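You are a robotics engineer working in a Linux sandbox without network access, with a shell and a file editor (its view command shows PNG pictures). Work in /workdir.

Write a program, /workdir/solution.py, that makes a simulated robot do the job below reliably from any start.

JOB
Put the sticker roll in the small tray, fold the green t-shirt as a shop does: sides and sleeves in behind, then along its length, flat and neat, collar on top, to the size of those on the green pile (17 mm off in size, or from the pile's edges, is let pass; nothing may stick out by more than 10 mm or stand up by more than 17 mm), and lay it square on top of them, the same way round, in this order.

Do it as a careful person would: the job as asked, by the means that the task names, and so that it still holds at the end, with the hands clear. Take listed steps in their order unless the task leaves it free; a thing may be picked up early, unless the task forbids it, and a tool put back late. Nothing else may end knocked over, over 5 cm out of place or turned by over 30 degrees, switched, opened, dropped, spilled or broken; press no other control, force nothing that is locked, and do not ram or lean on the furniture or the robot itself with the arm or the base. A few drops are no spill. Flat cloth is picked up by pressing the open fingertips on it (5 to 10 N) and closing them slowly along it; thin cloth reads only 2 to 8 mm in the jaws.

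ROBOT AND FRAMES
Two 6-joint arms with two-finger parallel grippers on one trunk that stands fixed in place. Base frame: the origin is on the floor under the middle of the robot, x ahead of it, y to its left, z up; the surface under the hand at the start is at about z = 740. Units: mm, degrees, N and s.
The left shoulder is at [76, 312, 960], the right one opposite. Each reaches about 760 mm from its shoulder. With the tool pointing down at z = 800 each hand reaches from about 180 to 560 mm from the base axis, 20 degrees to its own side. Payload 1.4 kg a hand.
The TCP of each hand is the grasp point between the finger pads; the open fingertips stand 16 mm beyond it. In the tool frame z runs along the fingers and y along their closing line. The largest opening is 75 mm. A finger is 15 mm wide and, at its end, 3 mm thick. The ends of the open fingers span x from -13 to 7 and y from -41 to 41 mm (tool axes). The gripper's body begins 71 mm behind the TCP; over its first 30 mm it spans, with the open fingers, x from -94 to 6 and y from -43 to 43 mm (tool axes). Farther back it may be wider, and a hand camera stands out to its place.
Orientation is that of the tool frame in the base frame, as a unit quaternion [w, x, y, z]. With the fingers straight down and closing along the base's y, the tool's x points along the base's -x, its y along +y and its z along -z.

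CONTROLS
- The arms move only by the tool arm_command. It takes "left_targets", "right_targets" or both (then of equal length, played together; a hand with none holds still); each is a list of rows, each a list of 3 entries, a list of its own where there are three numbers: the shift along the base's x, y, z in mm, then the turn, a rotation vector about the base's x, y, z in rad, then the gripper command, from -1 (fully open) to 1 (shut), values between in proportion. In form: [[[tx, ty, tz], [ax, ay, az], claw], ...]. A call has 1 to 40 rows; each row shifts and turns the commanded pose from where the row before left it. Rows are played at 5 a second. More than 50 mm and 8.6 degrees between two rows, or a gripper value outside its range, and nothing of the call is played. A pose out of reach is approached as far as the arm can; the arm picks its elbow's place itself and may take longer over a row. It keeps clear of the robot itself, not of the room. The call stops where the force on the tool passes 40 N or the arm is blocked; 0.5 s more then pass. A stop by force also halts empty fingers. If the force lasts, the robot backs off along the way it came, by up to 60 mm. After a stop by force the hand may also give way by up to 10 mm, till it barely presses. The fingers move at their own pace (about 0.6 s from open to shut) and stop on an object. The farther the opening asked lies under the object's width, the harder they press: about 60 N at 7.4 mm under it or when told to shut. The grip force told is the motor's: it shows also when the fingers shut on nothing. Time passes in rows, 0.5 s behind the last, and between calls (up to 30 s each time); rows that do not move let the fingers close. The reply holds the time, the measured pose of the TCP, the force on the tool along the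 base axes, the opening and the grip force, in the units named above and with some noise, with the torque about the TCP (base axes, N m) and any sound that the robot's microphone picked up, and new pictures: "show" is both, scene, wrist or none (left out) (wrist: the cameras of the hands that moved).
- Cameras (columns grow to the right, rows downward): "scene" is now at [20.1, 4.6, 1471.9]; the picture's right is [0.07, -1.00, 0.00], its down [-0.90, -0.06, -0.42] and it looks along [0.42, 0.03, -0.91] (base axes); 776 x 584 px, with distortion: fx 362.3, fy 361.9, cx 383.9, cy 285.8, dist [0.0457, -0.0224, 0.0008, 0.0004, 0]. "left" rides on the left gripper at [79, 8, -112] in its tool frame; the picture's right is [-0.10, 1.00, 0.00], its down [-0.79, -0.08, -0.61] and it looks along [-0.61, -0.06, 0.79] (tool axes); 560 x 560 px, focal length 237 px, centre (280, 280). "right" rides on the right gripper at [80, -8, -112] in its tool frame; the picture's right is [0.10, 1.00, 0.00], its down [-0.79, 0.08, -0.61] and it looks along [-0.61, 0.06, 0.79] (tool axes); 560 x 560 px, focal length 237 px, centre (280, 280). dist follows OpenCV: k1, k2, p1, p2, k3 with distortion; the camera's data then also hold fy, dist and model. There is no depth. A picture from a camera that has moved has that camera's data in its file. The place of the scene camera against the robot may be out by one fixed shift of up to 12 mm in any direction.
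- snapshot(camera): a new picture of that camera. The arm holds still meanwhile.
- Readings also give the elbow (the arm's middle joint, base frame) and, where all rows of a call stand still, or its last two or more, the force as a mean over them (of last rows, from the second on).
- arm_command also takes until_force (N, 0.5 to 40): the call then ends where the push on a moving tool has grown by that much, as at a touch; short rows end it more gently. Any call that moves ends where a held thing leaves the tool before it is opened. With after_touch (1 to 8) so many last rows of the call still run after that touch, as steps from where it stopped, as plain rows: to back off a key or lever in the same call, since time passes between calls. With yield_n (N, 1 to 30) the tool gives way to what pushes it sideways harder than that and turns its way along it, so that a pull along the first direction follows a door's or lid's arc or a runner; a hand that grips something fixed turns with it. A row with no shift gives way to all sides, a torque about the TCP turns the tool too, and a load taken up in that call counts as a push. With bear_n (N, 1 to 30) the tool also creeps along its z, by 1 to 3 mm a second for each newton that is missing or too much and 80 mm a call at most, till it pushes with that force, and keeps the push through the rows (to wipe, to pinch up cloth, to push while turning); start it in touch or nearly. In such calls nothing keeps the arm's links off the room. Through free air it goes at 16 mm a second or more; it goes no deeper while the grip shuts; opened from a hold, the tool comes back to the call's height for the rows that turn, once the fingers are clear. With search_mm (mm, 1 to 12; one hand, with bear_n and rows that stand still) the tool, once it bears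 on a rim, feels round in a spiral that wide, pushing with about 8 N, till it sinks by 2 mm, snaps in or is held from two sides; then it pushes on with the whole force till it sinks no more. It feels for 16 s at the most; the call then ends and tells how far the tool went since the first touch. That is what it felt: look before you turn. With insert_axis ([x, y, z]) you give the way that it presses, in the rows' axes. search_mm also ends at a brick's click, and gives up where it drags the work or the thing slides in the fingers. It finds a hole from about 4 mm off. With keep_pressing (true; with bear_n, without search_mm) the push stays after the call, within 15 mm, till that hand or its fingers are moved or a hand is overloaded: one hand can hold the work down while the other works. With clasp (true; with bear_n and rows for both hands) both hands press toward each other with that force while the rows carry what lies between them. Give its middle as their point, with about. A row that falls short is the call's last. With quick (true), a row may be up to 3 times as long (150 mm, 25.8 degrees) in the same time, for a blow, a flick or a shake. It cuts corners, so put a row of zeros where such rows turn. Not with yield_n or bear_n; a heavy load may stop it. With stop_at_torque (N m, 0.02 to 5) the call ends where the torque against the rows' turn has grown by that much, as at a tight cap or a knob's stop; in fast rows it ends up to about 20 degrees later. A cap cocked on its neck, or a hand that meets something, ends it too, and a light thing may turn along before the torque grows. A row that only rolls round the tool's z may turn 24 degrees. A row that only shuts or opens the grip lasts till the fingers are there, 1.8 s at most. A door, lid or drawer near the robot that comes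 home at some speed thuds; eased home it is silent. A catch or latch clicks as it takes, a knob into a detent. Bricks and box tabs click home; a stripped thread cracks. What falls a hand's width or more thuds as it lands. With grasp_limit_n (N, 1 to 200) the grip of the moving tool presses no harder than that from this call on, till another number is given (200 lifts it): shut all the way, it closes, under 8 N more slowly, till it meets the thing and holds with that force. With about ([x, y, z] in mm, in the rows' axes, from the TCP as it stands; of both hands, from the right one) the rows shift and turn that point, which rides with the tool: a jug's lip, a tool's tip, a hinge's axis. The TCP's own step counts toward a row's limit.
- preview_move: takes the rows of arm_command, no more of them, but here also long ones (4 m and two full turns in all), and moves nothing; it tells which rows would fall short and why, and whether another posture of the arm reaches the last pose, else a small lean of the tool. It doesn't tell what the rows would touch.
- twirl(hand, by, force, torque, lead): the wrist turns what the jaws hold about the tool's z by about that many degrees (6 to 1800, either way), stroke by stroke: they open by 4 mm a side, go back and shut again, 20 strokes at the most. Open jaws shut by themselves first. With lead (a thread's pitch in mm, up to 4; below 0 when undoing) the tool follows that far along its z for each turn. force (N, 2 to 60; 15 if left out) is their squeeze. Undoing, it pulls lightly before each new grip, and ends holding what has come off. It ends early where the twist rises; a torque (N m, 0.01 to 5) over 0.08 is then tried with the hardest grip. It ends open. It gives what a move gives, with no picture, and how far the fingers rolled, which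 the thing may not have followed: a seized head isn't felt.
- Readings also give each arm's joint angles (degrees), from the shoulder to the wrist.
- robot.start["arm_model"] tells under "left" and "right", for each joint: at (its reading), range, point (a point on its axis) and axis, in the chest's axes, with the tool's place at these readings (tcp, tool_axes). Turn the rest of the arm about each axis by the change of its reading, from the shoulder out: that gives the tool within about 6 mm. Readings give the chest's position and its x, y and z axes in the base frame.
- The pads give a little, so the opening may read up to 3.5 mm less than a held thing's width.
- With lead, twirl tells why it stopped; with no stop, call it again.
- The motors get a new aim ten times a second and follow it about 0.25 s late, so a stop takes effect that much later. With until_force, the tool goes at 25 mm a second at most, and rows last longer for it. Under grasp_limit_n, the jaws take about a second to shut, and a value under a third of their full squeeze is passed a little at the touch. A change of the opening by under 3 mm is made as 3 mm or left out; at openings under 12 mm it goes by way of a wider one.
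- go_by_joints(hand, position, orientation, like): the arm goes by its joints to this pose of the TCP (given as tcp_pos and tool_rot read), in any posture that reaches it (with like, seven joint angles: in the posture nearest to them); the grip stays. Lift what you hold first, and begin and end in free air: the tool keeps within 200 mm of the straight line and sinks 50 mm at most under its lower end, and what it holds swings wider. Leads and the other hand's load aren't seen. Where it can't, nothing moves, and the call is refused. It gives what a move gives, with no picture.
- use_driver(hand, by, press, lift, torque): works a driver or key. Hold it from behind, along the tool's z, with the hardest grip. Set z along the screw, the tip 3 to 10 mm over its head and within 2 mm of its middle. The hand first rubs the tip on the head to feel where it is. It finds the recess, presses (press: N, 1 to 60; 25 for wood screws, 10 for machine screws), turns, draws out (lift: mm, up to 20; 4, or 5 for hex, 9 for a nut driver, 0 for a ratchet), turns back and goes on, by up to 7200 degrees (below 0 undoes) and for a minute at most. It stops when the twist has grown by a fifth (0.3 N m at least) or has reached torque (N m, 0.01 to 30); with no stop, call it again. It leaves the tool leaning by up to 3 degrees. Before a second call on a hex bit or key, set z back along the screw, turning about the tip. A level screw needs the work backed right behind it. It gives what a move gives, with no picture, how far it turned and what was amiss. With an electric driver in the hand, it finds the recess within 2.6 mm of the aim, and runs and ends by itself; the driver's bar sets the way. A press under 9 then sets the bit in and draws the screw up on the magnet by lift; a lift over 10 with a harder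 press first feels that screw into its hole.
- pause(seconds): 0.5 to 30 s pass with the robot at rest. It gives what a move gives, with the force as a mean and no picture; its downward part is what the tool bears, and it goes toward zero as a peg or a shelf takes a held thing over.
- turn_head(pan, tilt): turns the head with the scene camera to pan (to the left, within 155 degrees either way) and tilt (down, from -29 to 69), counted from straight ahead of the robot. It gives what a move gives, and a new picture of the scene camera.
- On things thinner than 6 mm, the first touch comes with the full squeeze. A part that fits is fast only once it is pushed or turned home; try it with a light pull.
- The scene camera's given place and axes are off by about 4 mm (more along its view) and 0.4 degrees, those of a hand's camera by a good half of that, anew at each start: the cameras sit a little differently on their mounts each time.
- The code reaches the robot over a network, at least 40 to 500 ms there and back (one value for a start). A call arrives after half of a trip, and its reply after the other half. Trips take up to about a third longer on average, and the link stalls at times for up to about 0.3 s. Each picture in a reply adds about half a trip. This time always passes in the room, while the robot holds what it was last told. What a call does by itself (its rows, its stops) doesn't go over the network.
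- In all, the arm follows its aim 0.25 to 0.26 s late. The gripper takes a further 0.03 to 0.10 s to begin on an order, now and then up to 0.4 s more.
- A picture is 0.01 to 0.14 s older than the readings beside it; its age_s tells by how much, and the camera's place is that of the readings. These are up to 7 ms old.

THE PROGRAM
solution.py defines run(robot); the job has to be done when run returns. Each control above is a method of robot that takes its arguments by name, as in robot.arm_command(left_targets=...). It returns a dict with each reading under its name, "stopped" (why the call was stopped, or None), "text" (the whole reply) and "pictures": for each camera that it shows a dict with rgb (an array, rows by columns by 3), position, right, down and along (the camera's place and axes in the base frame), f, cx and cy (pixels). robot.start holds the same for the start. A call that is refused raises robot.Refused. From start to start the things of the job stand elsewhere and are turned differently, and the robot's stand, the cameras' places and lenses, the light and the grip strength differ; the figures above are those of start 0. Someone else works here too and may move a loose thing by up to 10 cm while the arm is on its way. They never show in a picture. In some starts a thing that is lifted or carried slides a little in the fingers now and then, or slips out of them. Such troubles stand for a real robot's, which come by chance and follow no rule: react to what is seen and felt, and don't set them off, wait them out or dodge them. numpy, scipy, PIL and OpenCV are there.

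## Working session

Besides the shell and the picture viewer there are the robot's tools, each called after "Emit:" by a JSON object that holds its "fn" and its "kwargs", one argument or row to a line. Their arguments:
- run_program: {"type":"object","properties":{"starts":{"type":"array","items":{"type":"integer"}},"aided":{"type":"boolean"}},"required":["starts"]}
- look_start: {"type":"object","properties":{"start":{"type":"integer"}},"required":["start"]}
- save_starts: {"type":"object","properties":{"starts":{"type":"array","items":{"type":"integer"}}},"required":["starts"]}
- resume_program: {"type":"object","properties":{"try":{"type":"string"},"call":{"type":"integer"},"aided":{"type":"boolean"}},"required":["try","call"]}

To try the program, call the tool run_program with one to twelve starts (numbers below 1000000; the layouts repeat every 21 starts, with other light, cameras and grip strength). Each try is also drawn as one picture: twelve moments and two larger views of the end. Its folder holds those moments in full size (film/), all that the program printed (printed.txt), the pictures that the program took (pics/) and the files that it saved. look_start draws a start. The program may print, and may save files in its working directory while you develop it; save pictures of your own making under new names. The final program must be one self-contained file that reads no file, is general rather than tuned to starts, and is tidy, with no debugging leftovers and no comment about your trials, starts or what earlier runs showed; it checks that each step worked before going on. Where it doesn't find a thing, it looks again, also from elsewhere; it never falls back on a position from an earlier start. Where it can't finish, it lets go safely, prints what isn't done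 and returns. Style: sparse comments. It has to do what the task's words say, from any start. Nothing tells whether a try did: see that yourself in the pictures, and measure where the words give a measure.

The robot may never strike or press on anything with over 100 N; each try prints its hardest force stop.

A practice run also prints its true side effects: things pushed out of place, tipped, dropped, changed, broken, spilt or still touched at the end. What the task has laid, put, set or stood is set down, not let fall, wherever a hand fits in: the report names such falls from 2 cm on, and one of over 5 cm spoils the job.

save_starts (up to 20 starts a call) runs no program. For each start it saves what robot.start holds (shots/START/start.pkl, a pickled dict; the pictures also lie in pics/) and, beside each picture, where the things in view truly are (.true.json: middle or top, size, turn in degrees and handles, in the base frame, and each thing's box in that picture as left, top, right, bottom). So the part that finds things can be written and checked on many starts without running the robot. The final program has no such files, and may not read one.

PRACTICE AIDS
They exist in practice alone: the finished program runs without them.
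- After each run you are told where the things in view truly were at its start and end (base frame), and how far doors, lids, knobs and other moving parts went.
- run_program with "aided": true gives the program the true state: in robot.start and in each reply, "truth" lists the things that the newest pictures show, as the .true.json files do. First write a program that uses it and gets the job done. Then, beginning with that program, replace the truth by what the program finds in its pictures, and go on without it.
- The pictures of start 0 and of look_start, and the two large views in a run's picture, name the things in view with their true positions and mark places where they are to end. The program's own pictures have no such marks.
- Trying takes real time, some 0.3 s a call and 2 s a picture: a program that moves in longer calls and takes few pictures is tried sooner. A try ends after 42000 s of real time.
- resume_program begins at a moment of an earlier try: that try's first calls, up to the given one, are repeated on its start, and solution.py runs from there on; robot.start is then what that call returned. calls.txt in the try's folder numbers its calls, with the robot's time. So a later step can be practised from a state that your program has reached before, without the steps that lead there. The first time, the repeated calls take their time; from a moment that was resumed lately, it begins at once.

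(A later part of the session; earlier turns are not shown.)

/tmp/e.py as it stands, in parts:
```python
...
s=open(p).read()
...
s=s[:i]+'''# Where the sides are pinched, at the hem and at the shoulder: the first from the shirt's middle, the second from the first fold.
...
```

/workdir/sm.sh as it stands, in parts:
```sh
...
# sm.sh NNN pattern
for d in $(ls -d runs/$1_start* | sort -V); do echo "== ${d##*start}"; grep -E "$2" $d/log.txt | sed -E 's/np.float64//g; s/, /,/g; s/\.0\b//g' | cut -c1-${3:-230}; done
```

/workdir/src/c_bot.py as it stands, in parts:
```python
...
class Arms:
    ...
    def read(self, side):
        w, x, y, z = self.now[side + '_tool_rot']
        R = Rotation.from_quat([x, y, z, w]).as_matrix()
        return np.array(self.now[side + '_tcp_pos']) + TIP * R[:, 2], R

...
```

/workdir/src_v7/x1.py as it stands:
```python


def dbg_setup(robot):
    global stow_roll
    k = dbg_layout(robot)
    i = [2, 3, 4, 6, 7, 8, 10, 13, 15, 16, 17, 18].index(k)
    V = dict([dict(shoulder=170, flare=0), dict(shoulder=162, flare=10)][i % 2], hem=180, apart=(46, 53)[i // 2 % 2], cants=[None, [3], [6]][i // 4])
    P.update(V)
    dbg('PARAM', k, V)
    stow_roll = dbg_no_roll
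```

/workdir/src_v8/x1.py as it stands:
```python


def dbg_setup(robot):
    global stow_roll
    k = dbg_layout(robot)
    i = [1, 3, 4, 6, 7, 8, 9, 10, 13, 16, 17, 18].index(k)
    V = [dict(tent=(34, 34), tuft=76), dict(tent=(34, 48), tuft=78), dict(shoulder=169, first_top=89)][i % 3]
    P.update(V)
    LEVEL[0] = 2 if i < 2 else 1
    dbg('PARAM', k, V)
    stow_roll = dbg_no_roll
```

```bash
cd /workdir; grep "^END\|print" runs/038_start77/log.txt | cut -c1-200; grep -h "^ t" runs/037_start77/log.txt | cut -c1-100
```

```text
END top 814.0 [[-104, -87], [-115, 82], [83, -98], [83, 112]] own [[77, 35], [68, -23], [56, 40], [57, -26]] neck [95, 7] centre [-11, 4] f pile [458, -307] -8
  print [-35  25] score 0.00
  print [-27   2] score -0.02
  print [-11  25] score 0.10
  print [-11  35] score 0.18
END top 814.0 [[-106, -88], [-114, 81], [82, -98], [78, 106]] own [[77, 32], [67, -26], [56, 38], [57, -29]] neck [96, 5] centre [-12, 2] s pile [441, -313] -12
 t328.3 w2492 n15 R [479, -442, 886] F[-5, 3, -2] w23.9 [('r', 84, 8, -1)]  
 t330.7 w2496 n5 R [483, -445, 811] F[2, -2, 1] w23.9 [('r', 82, 8, 0)]  
 t332.6 w2498 n2 R [482, -445, 775] F[0, 0, 1] w23.9 [('r', 82, 8, 0)]  
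 t335.9 w2523 n10 R [483, -389, 791] F[6, -2, -1] w23.9 [('r', 82, 8, -1)]  
 t337.9 w2549 n4 R [482, -433, 797] F[-5, 2, 1] w23.9 [('r', 82, 9, 0)]  
 t341.8 w2573 n13 R [527, -394, 791] F[7, -2, -1] w23.9 [('r', 82, 8, -1)]  
 t344.4 w2606 n4 R [524, -436, 797] F[-4, 2, 0] w23.9 [('r', 82, 9, 0)]  
 t346.4 w2611 n4 R [521, -438, 873] F[-4, 2, -1] w23.9 [('r', 83, 8, -1)]  
 t353.3 w2621 n28 R [512, -170, 888] F[-2, -2, 0] w23.9 [('r', -100, 9, 0)]  
 t355.8 w2626 n5 R [517, -173, 813] F[0, 0, 1] w23.9 [('r', -98, 9, -1)]  
 t357.6 w2629 n2 R [515, -171, 776] F[2, 0, 1] w23.9 [('r', -98, 8, -1)]  
 t360.8 w2661 n10 R [508, -222, 788] F[3, 0, -1] w23.9 [('r', -98, 8, 0)]  
 t362.7 w2688 n3 R [511, -181, 795] F[-6, -3, 0] w23.9 [('r', -98, 9, -1)]  
 t366.9 w2718 n14 R [550, -230, 789] F[8, 2, -1] w23.9 [('r', -98, 9, 0)]  
 t369.3 w2750 n3 R [554, -187, 794] F[-5, -1, 0] w23.9 [('r', -98, 8, 0)]  
 t371.6 w2759 n5 R [557, -184, 880] F[-2, -1, -2] w23.9 [('r', -96, 10, -5)]  
 t375.8 w2765 n15 R [227, -518, 933] F[-2, 3, -1] w23.9 [('r', 171, 0, -1)]  
```

```bash
cd /workdir; for f in $(grep -l "slipped\|missed" runs/*/printed.txt); do d=$(dirname $f); echo == $d; cat $f | head -4; grep -h "^RT\|left the tool" $d/log.txt | sed "s/('small t.*//; s/np.float64//g" | cut -c1-230; done
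```

```text
== runs/007_start7
failed ['b'] missed
== runs/007_start8
failed ['c'] missed
== runs/009_start13
failed ['b'] missed
== runs/009_start6
failed ['c'] missed
== runs/015_start10
failed ['c'] missed
 t118.4 w1351 n12 L [470, 73, 745] F[1, -2, 0] w11.1 R [306, 60, 755] F[0, 0, 0] w12.4 stopped in row 10 (left hand): the held thing left the tool; the commanded pose is now the measured one 
== runs/017_start13
failed ['c'] missed
 t126.6 w1090 n8 L [449, 8, 750] F[-3, 3, 21] w44.9 R [449, -34, 744] F[-2, -3, 21] w46.0 [('l', 103, 57, 0), ('r', -80, 36, 0)] stopped in row 3 (right hand): the held thing left the tool; the commanded pose is now the measured o
== runs/024_start14
Trying again: the roll slipped out of the fingers.
failed ['a'] a place is out of reach
RT grip [('sticker', [501.0, 198.0, 754.0], 0)]
RT brought [('sticker', [437.0, 38.0, 793.0], 0)]
RT set [('sticker', [438.0, 38.0, 756.0], 0)]
RT grip [('sticker', [436.0, 38.0, 758.0], 1)]
 t45.0 w163 n23 R [451, -15, 785] F[1, 2, -1] w32.5 [('r', -144, 35, 0)] stopped in row 5 (right hand): the held thing left the tool; the commanded pose is now the measured one 
RT brought [('sticker', [428.0, 32.0, 758.0], 0), 
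RT grip [('sticker', [428.0, 33.0, 758.0], 0)]
RT brought [('sticker', [598.0, -491.0, 820.0], 1), 
RT brought [('sticker', [657.0, -513.0, 807.0], 3), 
RT set [('sticker', [655.0, -515.0, 760.0], 1), 
== runs/030_start2
Trying again: the roll slipped out of the fingers.
RT grip [('sticker', [323.0, 308.0, 754.0], 0)]
 t18.8 w46 n13 L [397, 142, 789] F[-2, 1, 0] w29.3 [('l', 155, 0, -1)] stopped in row 9 (left hand): the held thing left the tool; the commanded pose is now the measured one 
RT brought [('sticker', [367.0, 209.0, 758.0], 1), 
RT grip [('sticker', [367.0, 209.0, 758.0], 1)]
RT brought [('sticker', [650.0, -305.0, 804.0], 2), 
RT set [('sticker', [652.0, -305.0, 759.0], 2), 
== runs/030_start7
Trying again: the roll slipped out of the fingers.
RT grip [('sticker', [442.0, 457.0, 754.0], 0)]
 t19.1 w36 n17 L [438, 315, 784] F[-1, -1, 0] w20.2 [('l', -176, -1, 0)] stopped in row 7 (left hand): the held thing left the tool; the commanded pose is now the measured one 
RT brought [('sticker', [437.0, 383.0, 754.0], 0), 
RT grip [('sticker', [437.0, 382.0, 754.0], 0)]
RT brought [('sticker', [434.0, 46.0, 793.0], 0), 
RT set [('sticker', [435.0, 47.0, 756.0], 1), 
RT grip [('sticker', [435.0, 48.0, 757.0], 1), 
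RT brought [('sticker', [635.0, -182.0, 806.0], 0), 
RT set [('sticker', [636.0, -182.0, 758.0], 0), 
== runs/036_start63
Trying again: the roll slipped out of the fingers.
Done.
RT grip [('sticker', [529.0, 316.0, 754.0], 1)]
 t19.8 w107 n15 L [484, 175, 784] F[-2, 1, 0] w30.7 [('l', 165, 5, 0)] stopped in row 9 (left hand): the held thing left the tool; the commanded pose is now the measured one 
RT brought [('sticker', [493.0, 214.0, 758.0], 0), 
RT grip [('sticker', [492.0, 209.0, 757.0], 1)]
RT brought [('sticker', [422.0, 33.0, 797.0], 1), 
RT set [('sticker', [422.0, 36.0, 757.0], 1), 
RT grip [('sticker', [424.0, 35.0, 757.0], 0), 
RT brought [('sticker', [617.0, -277.0, 806.0], 1), 
RT set [('sticker', [619.0, -274.0, 758.0], 1), 
== runs/036_start79
Trying again: the roll slipped out of the fingers.
Trying again: the roll slipped out of the fingers.
Done.
RT grip [('sticker', [454.0, 318.0, 754.0], 0)]
 t24.9 w70 n13 L [439, 114, 789] F[3, -2, 0] w27.7 [('l', 155, 0, -1)] stopped in row 10 (left hand): the held thing left the tool; the commanded pose is now the measured one 
RT brought [('sticker', [451.0, 185.0, 757.0], 0), 
RT grip [('sticker', [450.0, 182.0, 758.0], 0)]
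RT brought [('sticker', [438.0, 35.0, 796.0], 0), 
RT set [('sticker', [437.0, 36.0, 757.0], 0), 
RT grip [('sticker', [436.0, 37.0, 757.0], 0), 
 t89.1 w277 n17 R [504, -54, 792] F[2, 1, -1] w31.9 [('r', -150, 24, 0)] stopped in row 7 (right hand): the held thing left the tool; the commanded pose is now the measured one 
RT brought [('sticker', [474.0, 11.0, 757.0], 0), 
RT grip [('sticker', [474.0, 11.0, 757.0], 0), 
RT brought [('sticker', [639.0, -274.0, 807.0], 3), 
RT set [('sticker', [641.0, -273.0, 760.0], 3), 
== runs/036_start80
Trying again: the roll slipped out of the fingers.
Done.
RT grip [('sticker', [498.0, 347.0, 754.0], 0)]
RT brought [('sticker', [430.0, 28.0, 794.0], 0), 
RT set [('sticker', [431.0, 29.0, 756.0], 1), 
RT grip [('sticker', [431.0, 25.0, 757.0], 0), 
 t49.4 w160 n17 R [460, -42, 784] F[-1, -2, 0] w11.7 [('r', -147, 16, 0)] stopped in row 5 (right hand): the held thing left the tool; the commanded pose is now the measured one 
RT brought [('sticker', [437.0, 24.0, 757.0], 0), 
RT grip [('sticker', [437.0, 23.0, 757.0], 0), 
RT brought [('sticker', [597.0, -322.0, 811.0], 1), 
RT set [('sticker', [597.0, -321.0, 760.0], 1), 
```

```bash
cd /workdir; cat > t54.py <<'E'
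import glob,re,ast,numpy as np
A=[]
for d in sorted(glob.glob('runs/02[4-9]_*')+glob.glob('runs/03*')):
    try: T=re.sub(r'np\.float64\(([^)]*)\)',r'\1',open(d+'/log.txt').read())
    except OSError: continue
    m=re.findall(r'^TRAY \[(.*?)\] (.*)',T,re.M); s=re.findall(r'^RT set (.*)',T,re.M)
    if not m: continue
    g=np.array(m[-1][0].split(),float)[:2]; seen=None if 'None' in m[-1][1] else np.array(m[-1][1].strip('[]').split(),float)[:2]
    tr=[c for l in re.findall(r'^RT \w+ (.*)',T,re.M) for n,c,_ in ast.literal_eval(l) if n.startswith('small')]
    r=[c for n,c,_ in ast.literal_eval(s[-1]) if n=='sticker']
    if not tr or not r: continue
    e=(np.array(r[0])-tr[0])[:2]
    print(d[5:],g,'err',e,'seen-goal',None if seen is None else seen-g)
    if seen is not None and np.linalg.norm(seen-g)<=25: A.append(np.r_[e,seen-g])
A=np.array(A)
for k in (0,.5,.75,1): x=A[:,:2]+k*A[:,2:]; print(k,x.mean(0).round(1),x.std(0).round(1),np.abs(x).max(0))
E
python3 t54.py
```

```text
024_start0 [ 618. -276.] err [3. 6.] seen-goal [-2. -3.]
024_start1 [ 632. -369.] err [-3.  6.] seen-goal [ 3. -5.]
024_start11 [ 649. -412.] err [-1.  9.] seen-goal [  0. -10.]
024_start14 [ 658. -527.] err [5. 4.] seen-goal [-2. -8.]
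024_start15 [ 629. -384.] err [13. -4.] seen-goal [-15.   2.]
024_start16 [ 643. -265.] err [-2.  0.] seen-goal [4. 0.]
024_start18 [ 645. -325.] err [ 0. -6.] seen-goal [-1.  7.]
024_start19 [ 675. -239.] err [ 8. 11.] seen-goal [-6. -8.]
024_start2 [ 648. -319.] err [11.  7.] seen-goal [ -7. -10.]
024_start3 [ 618. -307.] err [-8. -9.] seen-goal [6. 6.]
024_start7 [ 645. -196.] err [ 3. 11.] seen-goal [ 1. -9.]
024_start9 [ 631. -416.] err [-7.  1.] seen-goal [ 6. -4.]
026_start0 [ 618. -276.] err [5. 5.] seen-goal [-2. -5.]
026_start1 [ 631. -369.] err [-4.  5.] seen-goal [ 4. -6.]
026_start11 [ 649. -413.] err [0. 9.] seen-goal [  1. -10.]
026_start12 [ 667. -335.] err [11.  8.] seen-goal [ -1. -13.]
026_start14 [ 659. -528.] err [7. 2.] seen-goal [-3. -7.]
026_start19 [ 675. -239.] err [4. 8.] seen-goal [ -5. -12.]
026_start2 [ 648. -319.] err [9. 7.] seen-goal [ -8. -13.]
026_start3 [ 618. -307.] err [-8. -9.] seen-goal [5. 3.]
026_start5 [ 669. -331.] err [10. 11.] seen-goal [-11. -11.]
026_start6 [ 663. -350.] err [6. 4.] seen-goal [-9. -7.]
026_start7 [ 645. -197.] err [ 2. 10.] seen-goal [  1. -10.]
026_start9 [ 631. -416.] err [-5.  2.] seen-goal [ 7. -7.]
030_start10 [ 639. -283.] err [  2. -15.] seen-goal [ 5. 17.]
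030_start13 [ 638. -320.] err [-1.  4.] seen-goal [-5. -2.]
030_start15 [ 629. -384.] err [16. -1.] seen-goal [-16.  -3.]
030_start16 [ 643. -265.] err [-2.  1.] seen-goal [ 2. -2.]
030_start17 [ 610. -325.] err [ 4. -6.] seen-goal [-5.  3.]
030_start18 [ 645. -325.] err [ 0. -4.] seen-goal [-1.  4.]
030_start2 [ 648. -319.] err [21. 13.] seen-goal [-21. -13.]
030_start3 [ 618. -307.] err [-9. -8.] seen-goal [6. 3.]
030_start4 [ 604. -326.] err [-1.  9.] seen-goal [  4. -10.]
030_start6 [ 663. -350.] err [5. 3.] seen-goal [-9. -7.]
030_start7 [ 645. -197.] err [ 0. 11.] seen-goal [  2. -11.]
030_start8 [ 660. -307.] err [-7.  3.] seen-goal [ 8. -2.]
036_start63 [ 628. -282.] err [8. 5.] seen-goal [-3. -7.]
036_start64 [ 646. -380.] err [4. 6.] seen-goal [ -6. -10.]
036_start68 [ 660. -316.] err [ 1. 16.] seen-goal [  2. -17.]
036_start71 [ 652. -301.] err [-10.   3.] seen-goal [12. -6.]
036_start72 [ 646. -423.] err [-2.  2.] seen-goal [ 2. -6.]
036_start74 [ 641. -412.] err [-5.  4.] seen-goal [ 5. -4.]
036_start75 [ 662. -318.] err [ 2. 15.] seen-goal [  9. -20.]
036_start77 [ 673. -527.] err [12.  6.] seen-goal [-16. -15.]
036_start78 [ 606. -372.] err [-1.  2.] seen-goal [ 0. -3.]
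036_start79 [ 645. -269.] err [-1. -4.] seen-goal [4. 2.]
036_start80 [ 602. -316.] err [ 0. -4.] seen-goal [-2.  3.]
036_start82 [ 675. -237.] err [8. 4.] seen-goal [-7. -9.]
0 [2.1 3.4] [6.7 6.6] [21. 16.]
0.5 [1.5 0.7] [3.9 3.7] [10.5  7.5]
0.75 [ 1.1 -0.6] [3.2 2.7] [10.25  6.75]
1 [ 0.8 -1.9] [3.3 2.6] [11.  9.]
```

```bash
cd /workdir; ls; cat mk.sh; cat final.py; cat src/x1.py 2>/dev/null || cat x1.py; wc -l src/*.py
```

```text
__pycache__
cal.pkl
cal.py
cal.txt
coll.pkl
crop.py
downs.pkl
e1.py
e2.py
e3.py
ed.py
fake.py
final.py
hang.py
hc.py
layouts.pkl
lib.py
mk.sh
mont.py
off.py
om.py
pics
pk.py
prev_s.pkl
reg.pkl
runs
shots
sm.sh
solution.py
src
src_v1
src_v2
src_v3
src_v4
src_v5
src_v6
src_v7
src_v8
st.py
start0
sum.py
t1.py
t10.py
t11.py
t12.py
t13.py
t14.py
t15.py
t16.py
t17.py
t18.py
t19.py
t2.py
t20.py
t21.py
t22.py
t23.py
t24.py
t25.py
t26.py
t27.py
t28.py
t29.py
t3.py
t30.py
t31.py
t32.py
t33.py
t34.py
t35.py
t36.py
t37.py
t38.py
t39.py
t4.py
t40.py
t41.py
t42.py
t43.py
t44.py
t45.py
t46.py
t47.py
t48.py
t49.py
t5.py
t50.py
t51.py
t52.py
t53.py
t54.py
t6.py
t7.py
t8.py
t9.py
v5.sh
views.sh
vis.py
wc.py
#!/bin/bash
cd /workdir/src; cat a_geo.py dbg.py b_see.py c_bot.py c_roll.py d_cloth.py e_run.py "$@" > /workdir/solution.py && python3 -m py_compile /workdir/solution.py
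import re,py_compile,sys
out=sys.argv[1] if len(sys.argv)>1 else '/workdir/solution.py'
s=''.join(open('/workdir/src/%s.py'%n).read() for n in ('a_geo','b_see','c_bot','c_roll','d_cloth','e_run'))
s=''.join(l for l in s.splitlines(True) if not re.match(r'\s*(dbg|TAG\[)',l))
s=re.sub(r'    best = (poses\(least.*)\n    return best\n',r'    return \1\n',s)
assert 'dbg' not in s and 'TAG' not in s
open(out,'w').write(s); py_compile.compile(out,doraise=True); print(len(s.splitlines()),'lines, longest',max(map(len,s.splitlines())))


def dbg_setup(robot):
    dbg('PARAM', dbg_layout(robot), {})


def dbg_more(arms, pile):
    pat_down(arms, pile, (25, -25), (-65, 45))
    dbg_end(arms, 'm')
  213 src/a_geo.py
  372 src/b_see.py
  219 src/c_bot.py
  152 src/c_roll.py
  381 src/d_cloth.py
  150 src/dbg.py
   48 src/e_run.py
    9 src/x1.py
   20 src/x2.py
   49 src/x3.py
   37 src/x4.py
 1650 total
```

```bash
cd /workdir/src; cat d_cloth.py
```

```text
# ---------------------------------------------------------------- the side folds

# Where the sides are pinched, at the hem and at the shoulder: the first from the shirt's middle, the second from the first fold.
FIRST_FOLD, SECOND_FOLD = (90, 101), (173, 197)
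# The hands' way down with each side: inward of the fold line, height, roll.
FIRST_DOWN = (288, 255, 0), (250, 191, 6), (205, 138, 12), (130, 72, 25), (62, 28, 25), (15, 13, 25)
SECOND_DOWN = (148, 130, 15), (88, 80, 15), (38, 39, 15), (7, 13, 15)
PINCH_FORCE, PINCH_OPENING = 10.0, 40


def raised(poses, height):
    return {s: (p + height * UP, R) for s, (p, R) in poses.items()}


def own_side(side, mm):
    return vec(0, mm * np.sign(SHOULDER[side][1]), 0)


def gather_up(arms, poses, opening, gather=np.zeros(3), press=True):
    """Sets the open fingertips down, closes them and lifts a little; the finger that stands toward `gather` stays in its place."""
    sides = list(poses)
    arms.move(raised(poses, 12), level=True, opening=opening, step=20)
    dbg_pics(arms, TAG[0] + '_around', sides, 2)
    above = {s: arms.pose(s) for s in sides}
    bent = {s: give(s, *above[s], PINCH_FORCE + 1 if press else 3) for s in sides}
    arms.nudge({s: at(poses[s][0], TABLE) - above[s][0] for s in sides}, [opening] * 2)
    arms.nudge({s: -bent[s] for s in sides}, [opening] * 3)
    for s in sides * press:
        arms.touched(s, TABLE + 1.5)
    options = dict(bear_n=PINCH_FORCE, insert_axis=[0, 0, -1]) if press else {}
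    arms.nudge({s: gather * (opening / 2 - 2) + 0.01 * UP for s in sides}, [*np.linspace(opening, 12, 8)[1:], 0], **options)
    dbg('CLOSED', [(arms.pose(s)[0] - poses[s][0] - gather * (opening / 2 - 2)).round().tolist() for s in sides])
    if arms.now['stopped']:
        bent = {s: 0 * bent[s] for s in sides}
    arms.nudge({s: bent[s] + np.r_[8 * gather + 22 * UP, 0, 0, 0] for s in sides}, [0] * 4)
    dbg_pics(arms, TAG[0] + '_held', sides, 2)
    for s in sides * press:
        arms.recall(s)
    dbg('PINCH', TAG[0], [([s], arms.width(s)) for s in sides])


def pinch(arms, poses, shirt, opening, least, gather=np.zeros(3), looks=(50, 24)):
    """Takes the cloth with both hands, steering by their cameras; `least` is the thickness of its front and back together."""
    if np.linalg.norm(poses['left'][0] - poses['right'][0]) < 250:
        arms.travel({s: (p + own_side(s, 110) + 140 * UP, R) for s, (p, R) in poses.items()}, opening=opening)
    arms.travel(raised(poses, looks[0] + 25), opening=opening)
    for height in looks:
        arms.move(raised(poses, height), step=25, rest=1, level=True, show='both')
        if vacated(arms.now['pictures']['scene'], shirt.mask, shirt.z):
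            raise Missed('the shirt has been moved')
        for s in SIDES:
            arms.locate(s, lambda *view: fit_outline(*view, shirt.field, shirt.z, shirt.z > CLOTH))
            if shirt.z > CLOTH:
                arms.locate(s, lambda *view: shirt.print.fit(*view, 2.5))
    for attempt in range(3):
        gather_up(arms, poses, opening, gather)
        poses = {s: (tip + 7 * gather, R) for s, (tip, R) in poses.items() if arms.width(s) < least}
        if not poses or attempt == 2:
            break
        opening = min(opening + 8, 74)
        arms.fingers(list(poses), [opening])
    check_hold(arms, Missed)


def check_hold(arms, failure=Failed):
    for s in SIDES:
        if arms.width(s) < 1:
            raise failure(f'the {s} hand does not hold the cloth')


def fold_side(arms, shirt, sign, t_hem, t_top, goal=None):
    """Lifts the fold line till the side hangs free and lays it down with the side underneath.
    With a goal (the line's end at the hem, and its heading) the whole shirt is lifted and laid there."""
    hem, top = SIDES[::-sign]
    places = {hem: shirt.point(24, t_hem), top: shirt.point(shirt.top_at(t_top) - 17, t_top)}
    u = unit(places[top] - places[hem])
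    out = np.cross(UP, u) * sign
    poses = arms.fit(places, {hem: tool(heading(-u), -12), top: tool(heading(-u), 15 if goal else 25)}, level=True, spare=12)
    dbg('fold', sign, {s: p.round() for s, p in places.items()}, dbg_lean(poses))
    pinch(arms, poses, shirt, PINCH_OPENING, 2.0 if goal else 2.7, -out)
    middle = (places[hem] + places[top]) / 2
    reach = np.linalg.norm(places[top] - middle) + 4
    shift, turn = (goal[0] + way(goal[1]) * (reach + 24) - middle, wrap(goal[1] - heading(u))) if goal else (np.zeros(3), 0)

    def centre(inward, height, moved=1.0):
        return at(middle + shift * moved - spin(UP * np.radians(turn * moved)) @ out * (inward + PINCH_OPENING / 2 - 17), TABLE + height)

    def line(place, turned, roll=0.0):
        Q = spin(UP * np.radians(turn * turned))
        lean = spin(np.cross(UP, Q @ out) * np.radians(roll))
        return {hem: place - Q @ u * reach, top: place + Q @ u * reach}, {s: lean @ Q @ poses[s][1] for s in SIDES}

    if goal:
        a, b = centre(200, 345, 0), centre(295, 345)
        up = [line(centre(inward, height, 0), 0) for inward, height in ((70, 90), (115, 140), (160, 200))]
        arms.carry(up + [line(a + (b - a) * f, f) for f in (0, 0.25, 0.5, 0.75, 1)], step=32, rest=2)
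    else:
        arms.carry([line(centre(inward, height), 1) for inward, height in ((65, 75), (105, 120), (150, 167), (190, 175))], step=25, rest=3)
    dbg_pics(arms, TAG[0] + '_top', level=2)
    check_hold(arms)
    arms.carry([line(centre(inward, height), 1, roll) for inward, height, roll in (FIRST_DOWN if goal else SECOND_DOWN)], step=20)
    dbg_flap(arms, centre(0, 0), unit(centre(100, 0) - centre(0, 0)), sign)
    dbg_pics(arms, TAG[0] + '_down', SIDES, 2)
    arms.fingers(SIDES, [30] * 2)
    arms.move({s: (tip + 50 * unit(UP - R[:, 2]), R) for s in SIDES for tip, R in [arms.pose(s)]}, step=25)


def see_shirt(arms, along=None, z=CLOTH):
    def find(cam):
        layout = Layout(cam, z)
        return Shirt(layout, layout.nearest(vec(450, 50)), along)

    return arms.look(find)


def check_width(shirt, low, high):
    for s in (30, 120, 210):
        if not low < shirt.edge_at(s, 1) - shirt.edge_at(s, -1) < high or shirt.length < 390:
            raise Failed('a side of the shirt did not go under as it should')


def fold_first_side(arms):
    """Folds one side under and lays the shirt with its collar away from the robot; gives the shirt as it lay open."""
    TAG[0] = 'a'
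    shirt = see_shirt(arms)
    hem = vec(232, -35, CLOTH)
    while hem[0] < 300 and sample(shirt.table, hem[None] + (11, 95, 0))[0] > -32:
        hem += (3, -4, 0)
    fold_side(arms, shirt, -1, -FIRST_FOLD[0], -FIRST_FOLD[1], (hem - 97 * way(98), 8))
    return shirt


def fold_second_side(arms):
    TAG[0] = 'b'
    shirt = see_shirt(arms, way(8))
    dbg_strip(arms, shirt, 'one')
    check_width(shirt, 205, 295)
    fold_side(arms, shirt, 1, shirt.edge_at(40, -1) + SECOND_FOLD[0], shirt.edge_at(370, -1) + SECOND_FOLD[1])


# ---------------------------------------------------------------- the pile

# The last fold: its distance from the collar's end, the length of cloth within the jaws, half the hands' distance, their line's skew.
LAST_FOLD, TUFT, APART, SKEW = 230, 77, 46, 6.5


def see_pile(arms, near, z=PILE_TOP - 4):
    pile = arms.look(lambda cam: Stack(cam, near, z))
    keep_off(arms, pile)
    return pile


def push_pile(arms, pile, shift):
    """Slides the pile sideways with two fingertips at its lowest shirt."""
    across = pile.v * np.sign(shift @ pile.v)
    along = unit(shift)
    R = tool(heading(across), -14)
    touch = at(pile.middle - along * (PILE_WIDTH / 2 + 5) / (along @ across), TABLE + 8)
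    start = touch - 28 * across
    del arms.blocks['pile']
    arms.travel({'right': (start + 140 * UP, R)}, opening=75, rest=1, show='both')
    if vacated(arms.now['pictures']['scene'], pile.mask, pile.middle[2]):
        raise Missed('the pile has been moved')
    if pile.middle[2] < PILE_TOP:
        arms.locate('right', lambda *view: pile.print.fit(*view, 2.5))
    arms.trace('right', [start + 40 * UP, start], R, step=25, level=True)
    arms.trace('right', [touch, touch + shift / 2, touch + shift], R, step=12, level=True)
    dbg_pics(arms, 'push%d' % (across[1] > 0), ['right'])
    arms.trace('right', [start + shift, start + shift + 140 * UP], R, step=30)


def pile_shift(pile, strip):
    """The push that brings the pile within easy reach of the left hand and leaves it clear of the shirt."""
    along = way(heading(pile.v) + np.clip(wrap(heading(vec(400, -255, 0) - pile.middle) - heading(pile.v)), -16, 16))
    for far in range(0, 400, 5):
        middle = pile.middle + far * along
        gap = min(-strip.half - strip.local(middle + pile.v * PILE_WIDTH / 2 + pile.u * k * PILE_LENGTH / 2)[1] for k in (-1, 1))
        if gap < 40 or np.linalg.norm((middle + 122 * pile.u + 48 * pile.v - SHOULDER['left'])[:2]) < 690:
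            break
    return far * along


class Hold:
    """Both hands' hold on the strip, from its two sides, along the line of the last fold."""

    def __init__(self, arms, strip):
        s = strip.length - LAST_FOLD
        edges = strip.edge_at(s, 1), strip.edge_at(s, -1)
        self.arms, self.v = arms, way(heading(strip.v) - SKEW)
        self.middle, self.half = strip.point(s, np.mean(edges), TABLE), (edges[0] - edges[1]) / 2
        self.outward = {'left': self.v, 'right': -self.v}
        self.taken = self.grips(APART, 3)

    def grips(self, apart, height):
        tips = {s: self.middle + self.outward[s] * apart + height * UP for s in SIDES}
        wanted = {s: tool(heading(self.outward[s]), lean) for s, lean in zip(SIDES, (44, 22))}
        return self.arms.fit(tips, wanted, level=True, firm=vec(5, 1, 5))

    def turn_to(self, pile):
        return wrap(heading(pile.v) - heading(self.v))

    def station(self, centre, turn=0.0, roll=0.0):
        Q = spin(UP * np.radians(turn)) @ spin(-self.v * np.radians(roll))
        return {s: centre + Q @ self.outward[s] * APART for s in SIDES}, {s: Q @ self.taken[s][1] for s in SIDES}

    def take(self, strip):
        """Pinches up a ridge, then twice grips it afresh at its foot, to catch all the layers and the sleeves."""
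        arms, rim = self.arms, self.half - 26
        pinch(arms, self.grips(rim, 3), strip, 60, 2.5, looks=(90, 45))
        TAG[0] = 'd'
        for apart, opening in ((rim, 72), (APART, 52)):
            arms.move(self.grips(apart, 34), step=15, rest=1, level=True)
            arms.fingers(SIDES, [opening])
            gather_up(arms, self.grips(APART, 3), opening, press=False)
            check_hold(arms)
        self.taken = {s: arms.pose(s) for s in SIDES}

    def release(self, pile):
        """Opens with the lower fingers kept off the pile, and draws them out sideways."""
        arms, away = self.arms, {'left': pile.v, 'right': -pile.v}
        arms.fingers(SIDES, [28] * 2)
        arms.nudge({s: 9 * y * np.sign(y[2]) + 6 * UP for s in SIDES for y in [arms.pose(s)[1][:, 1]]}, [46] * 2)
        dbg_packet(arms, pile, 'open')
        now = {s: arms.pose(s) for s in SIDES}
        arms.carry([({s: now[s][0] + out * away[s] + up * UP for s in SIDES}, {s: now[s][1] for s in SIDES})
                    for out, up in ((36, 2), (72, 4), (87, 70))], step=20)


def fold_end(pile):
    """Where the fingertips are when the shirt lies on the pile."""
    return at(pile.middle - pile.u * (111 - TUFT), PILE_TOP + 18)


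def sight_pile(arms, hold, pile):
    """Calibrates the empty hands on the pile's print, in the posture in which they will lay the shirt."""
    high, low = (hold.station(fold_end(pile) + height * UP, hold.turn_to(pile), roll) for height, roll in ((110, 18), (45, 35)))
    arms.travel({s: (high[0][s] + own_side(s, 60) + 10 * UP, high[1][s]) for s in SIDES}, opening=70)
    for station in high, low:
        arms.carry([station], rest=1, show='both')
        if not vacated(arms.now['pictures']['scene'], pile.mask, pile.middle[2]):
            for s in SIDES:
                arms.locate(s, lambda *view: pile.print.fit(*view, 1.5))
    arms.carry([high])
    arms.move({s: (high[0][s] + own_side(s, 90) + 10 * UP, arms.pose(s)[1]) for s in SIDES})


def lay_on_pile(arms, hold, pile, shirt):
    """Lifts the strip by its middle and lays both halves down on the pile, the collar's on top; does it over till it lies square."""
    hang = LAST_FOLD - TUFT - 4
    high = at(hold.middle, PILE_TOP + hang + 12)
    arms.carry([hold.station(hold.middle + 60 * UP), hold.station(hold.middle + 140 * UP), hold.station(high)], step=24, show='scene')
    dbg_truth(arms, 'hang')
    dbg_pics(arms, 'd_hang', ['scene'])
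    check_hold(arms)
    if vacated(arms.now['pictures']['scene'], pile.mask, pile.middle[2]):
        dbg('VACATED')
        pile = Stack(arms.now['pictures']['scene'], pile.middle)
        keep_off(arms, pile)
    far, turn = at(pile.middle + 124 * pile.u, high[2]), hold.turn_to(pile)
    arms.carry([hold.station(high + (far - high) * f, turn * f, 32 * f) for f in (0.25, 0.5, 0.75, 1)], step=22, turn=6, rest=3)
    touch, swing, forward = far - 24 * UP, 0.0, 0.0

    def lay(f, higher=0.0):
        tips, wanted = hold.station(touch + (fold_end(pile) - touch) * f + forward * pile.u + higher * UP, turn, 32 + 13 * f)
        Q, pivot = spin(UP * swing), pile.middle - 130 * pile.u
        return {s: pivot + Q @ (p - pivot) for s, p in tips.items()}, {s: Q @ R for s, R in wanted.items()}

    for attempt, slack in enumerate((5, 7, 9, 100)):
        arms.carry([lay(f) for f in (0, 0.15, 0.3, 0.5, 0.7, 0.85, 1)], step=20, show='scene')
        dbg_packet(arms, pile, 'down')
        dbg_pics(arms, 'd_down%d' % attempt, ['scene'])
        cam = arms.now['pictures']['scene']
        right, left = shoulders_on(cam, pile)
        ahead, aside = collar_on(cam, pile, shirt) - PILE_LENGTH / 2 - 1, (right + left) / 2 + 3
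        dbg('LAY', round(ahead), round(aside), 'W%d' % round(left - right))
        if abs(aside) < max(slack, min((left - right - 170) / 2, 10)) and -slack < ahead < 20 + slack:
            break
        check_hold(arms)
        arms.carry([lay(f) for f in (0.85, 0.7, 0.5, 0.3, 0.15, 0)] + [lay(0, 30)], step=24)
        swing -= 0.8 * aside / 220
        forward += 6 - ahead
        arms.carry([lay(0, 30)], step=15, rest=2)
    if ahead > 3:
        forward -= ahead
        arms.carry([lay(1)], step=10)
    hold.release(pile)
    return pile


def see_strip(arms):
    strip = see_shirt(arms, way(8), CLOTH + 5)
    check_width(strip, 135, 225)
    return strip


def fetch_pile(arms, near):
    """Slides the pile to where both hands reach it; gives its new place and how far it went."""
    TAG[0] = 'p'
    strip, pile = see_strip(arms), see_pile(arms, near)
    shift = pile_shift(pile, strip)
    if np.linalg.norm(shift) <= 12:
        return pile.middle, np.zeros(3)
    push_pile(arms, pile, shift)
    place = see_pile(arms, pile.middle + shift).middle
    dbg('PUSH', shift.round(), (place - pile.middle).round())
    if np.linalg.norm(place - pile.middle - shift) > 60:
        raise Failed('the pile did not slide as it should')
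    return place, place - pile.middle


def fold_onto_pile(arms, near, shirt):
    TAG[0] = 'c'
    strip, pile = see_strip(arms), see_pile(arms, near)
    dbg_strip(arms, strip, 'strip')
    dbg('FRAME', *pile.middle[:2], heading(pile.u))
    hold = Hold(arms, strip)
    sight_pile(arms, hold, pile)
    hold.take(strip)
    return lay_on_pile(arms, hold, pile, shirt)


def pat_down(arms, pile, rows=(70, -70), places=(-65, -35, 45)):
    R = tool(heading(-pile.v))
    spots = [at(pile.middle + s * pile.u + t * pile.v, PILE_TOP) for t in rows for s in places]
    arms.park()
    arms.travel({'right': (spots[0] + 110 * UP, R)}, opening=60)
    for spot in spots:
        arms.trace('right', [spot + 45 * UP, spot + 6 * UP], R, step=25, level=True)
        bent = give('right', *arms.pose('right'), 8)
        arms.nudge({'right': -bent}, [60] * 3)
        arms.nudge({'right': bent + np.r_[42 * UP, 0, 0, 0]}, [60] * 3)
    arms.trace('right', [spots[-1] + 110 * UP], R)


def square_up(arms, pile, firmer):
    """Pushes the shirt's shoulders flush with the sides of the pile."""
    for sign, depth in ((-1, 9 + firmer), (1, 3 + firmer)):
        R = tool(heading(-sign * pile.v), 8)

        def beside(s, gap, z=PILE_TOP - 12):
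            return at(pile.middle + s * pile.u + sign * (PILE_WIDTH / 2 + 7 + gap) * pile.v, z)

        arms.travel({'right': (beside(26, 38, PILE_TOP + 100), R)}, opening=24)
        arms.trace('right', [beside(26, 38, PILE_TOP + 25), beside(26, 38)], R, step=25, level=True)
        arms.trace('right', [beside(26, -depth), beside(26, 24), beside(70, 24), beside(70, -depth)], R, step=10, level=True)
        dbg_pics(arms, 'square%d' % (sign > 0), ['right'])
        arms.trace('right', [beside(70, 30), beside(70, 30, PILE_TOP + 100)], R, step=25)


def neaten(arms, pile):
    """Flattens and squares the shirt; gives the most by which its size or an edge then differs from the pile's."""
    dbg_end(arms, 'e')
    pat_down(arms, pile)
    dbg_end(arms, 'f')
    for firmer in (0, 5):
        square_up(arms, pile, firmer)
        dbg_end(arms, 's')
        s, t = pile.local(outline(see_pile(arms, pile.middle, PILE_TOP + 12).mask) + (5 * pile.u)[:2])
        beyond = vec(-s.min(), s.max(), -t.min(), t.max()) - vec(PILE_LENGTH, PILE_LENGTH, PILE_WIDTH, PILE_WIDTH) / 2
        dbg('SQUARE', beyond.round())
        if beyond[2:].sum() < 14:
            break
    return np.abs(np.r_[beyond, beyond[::2] + beyond[1::2]]).max()


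def push_back(arms, near, home):
    """Slides the pile, with the shirt on it, back to where it stood."""
    for attempt in range(4):
        pile = see_pile(arms, near, PILE_TOP + 12)
        s, t = pile.local(home)
        dbg('BACK', round(s), round(t), round(heading(pile.u)), round(pile.width), round(pile.length))
        if abs(t) < 18 or attempt == 3:
            break
        shift = t * pile.v + np.clip(s, -abs(t) / 2, abs(t) / 2) * pile.u
        push_pile(arms, pile, shift)
        near = pile.middle + shift
        TAG[0] = 'g'
    if np.hypot(s, t) > 45:
        raise Failed('the pile is not back in its place')
```

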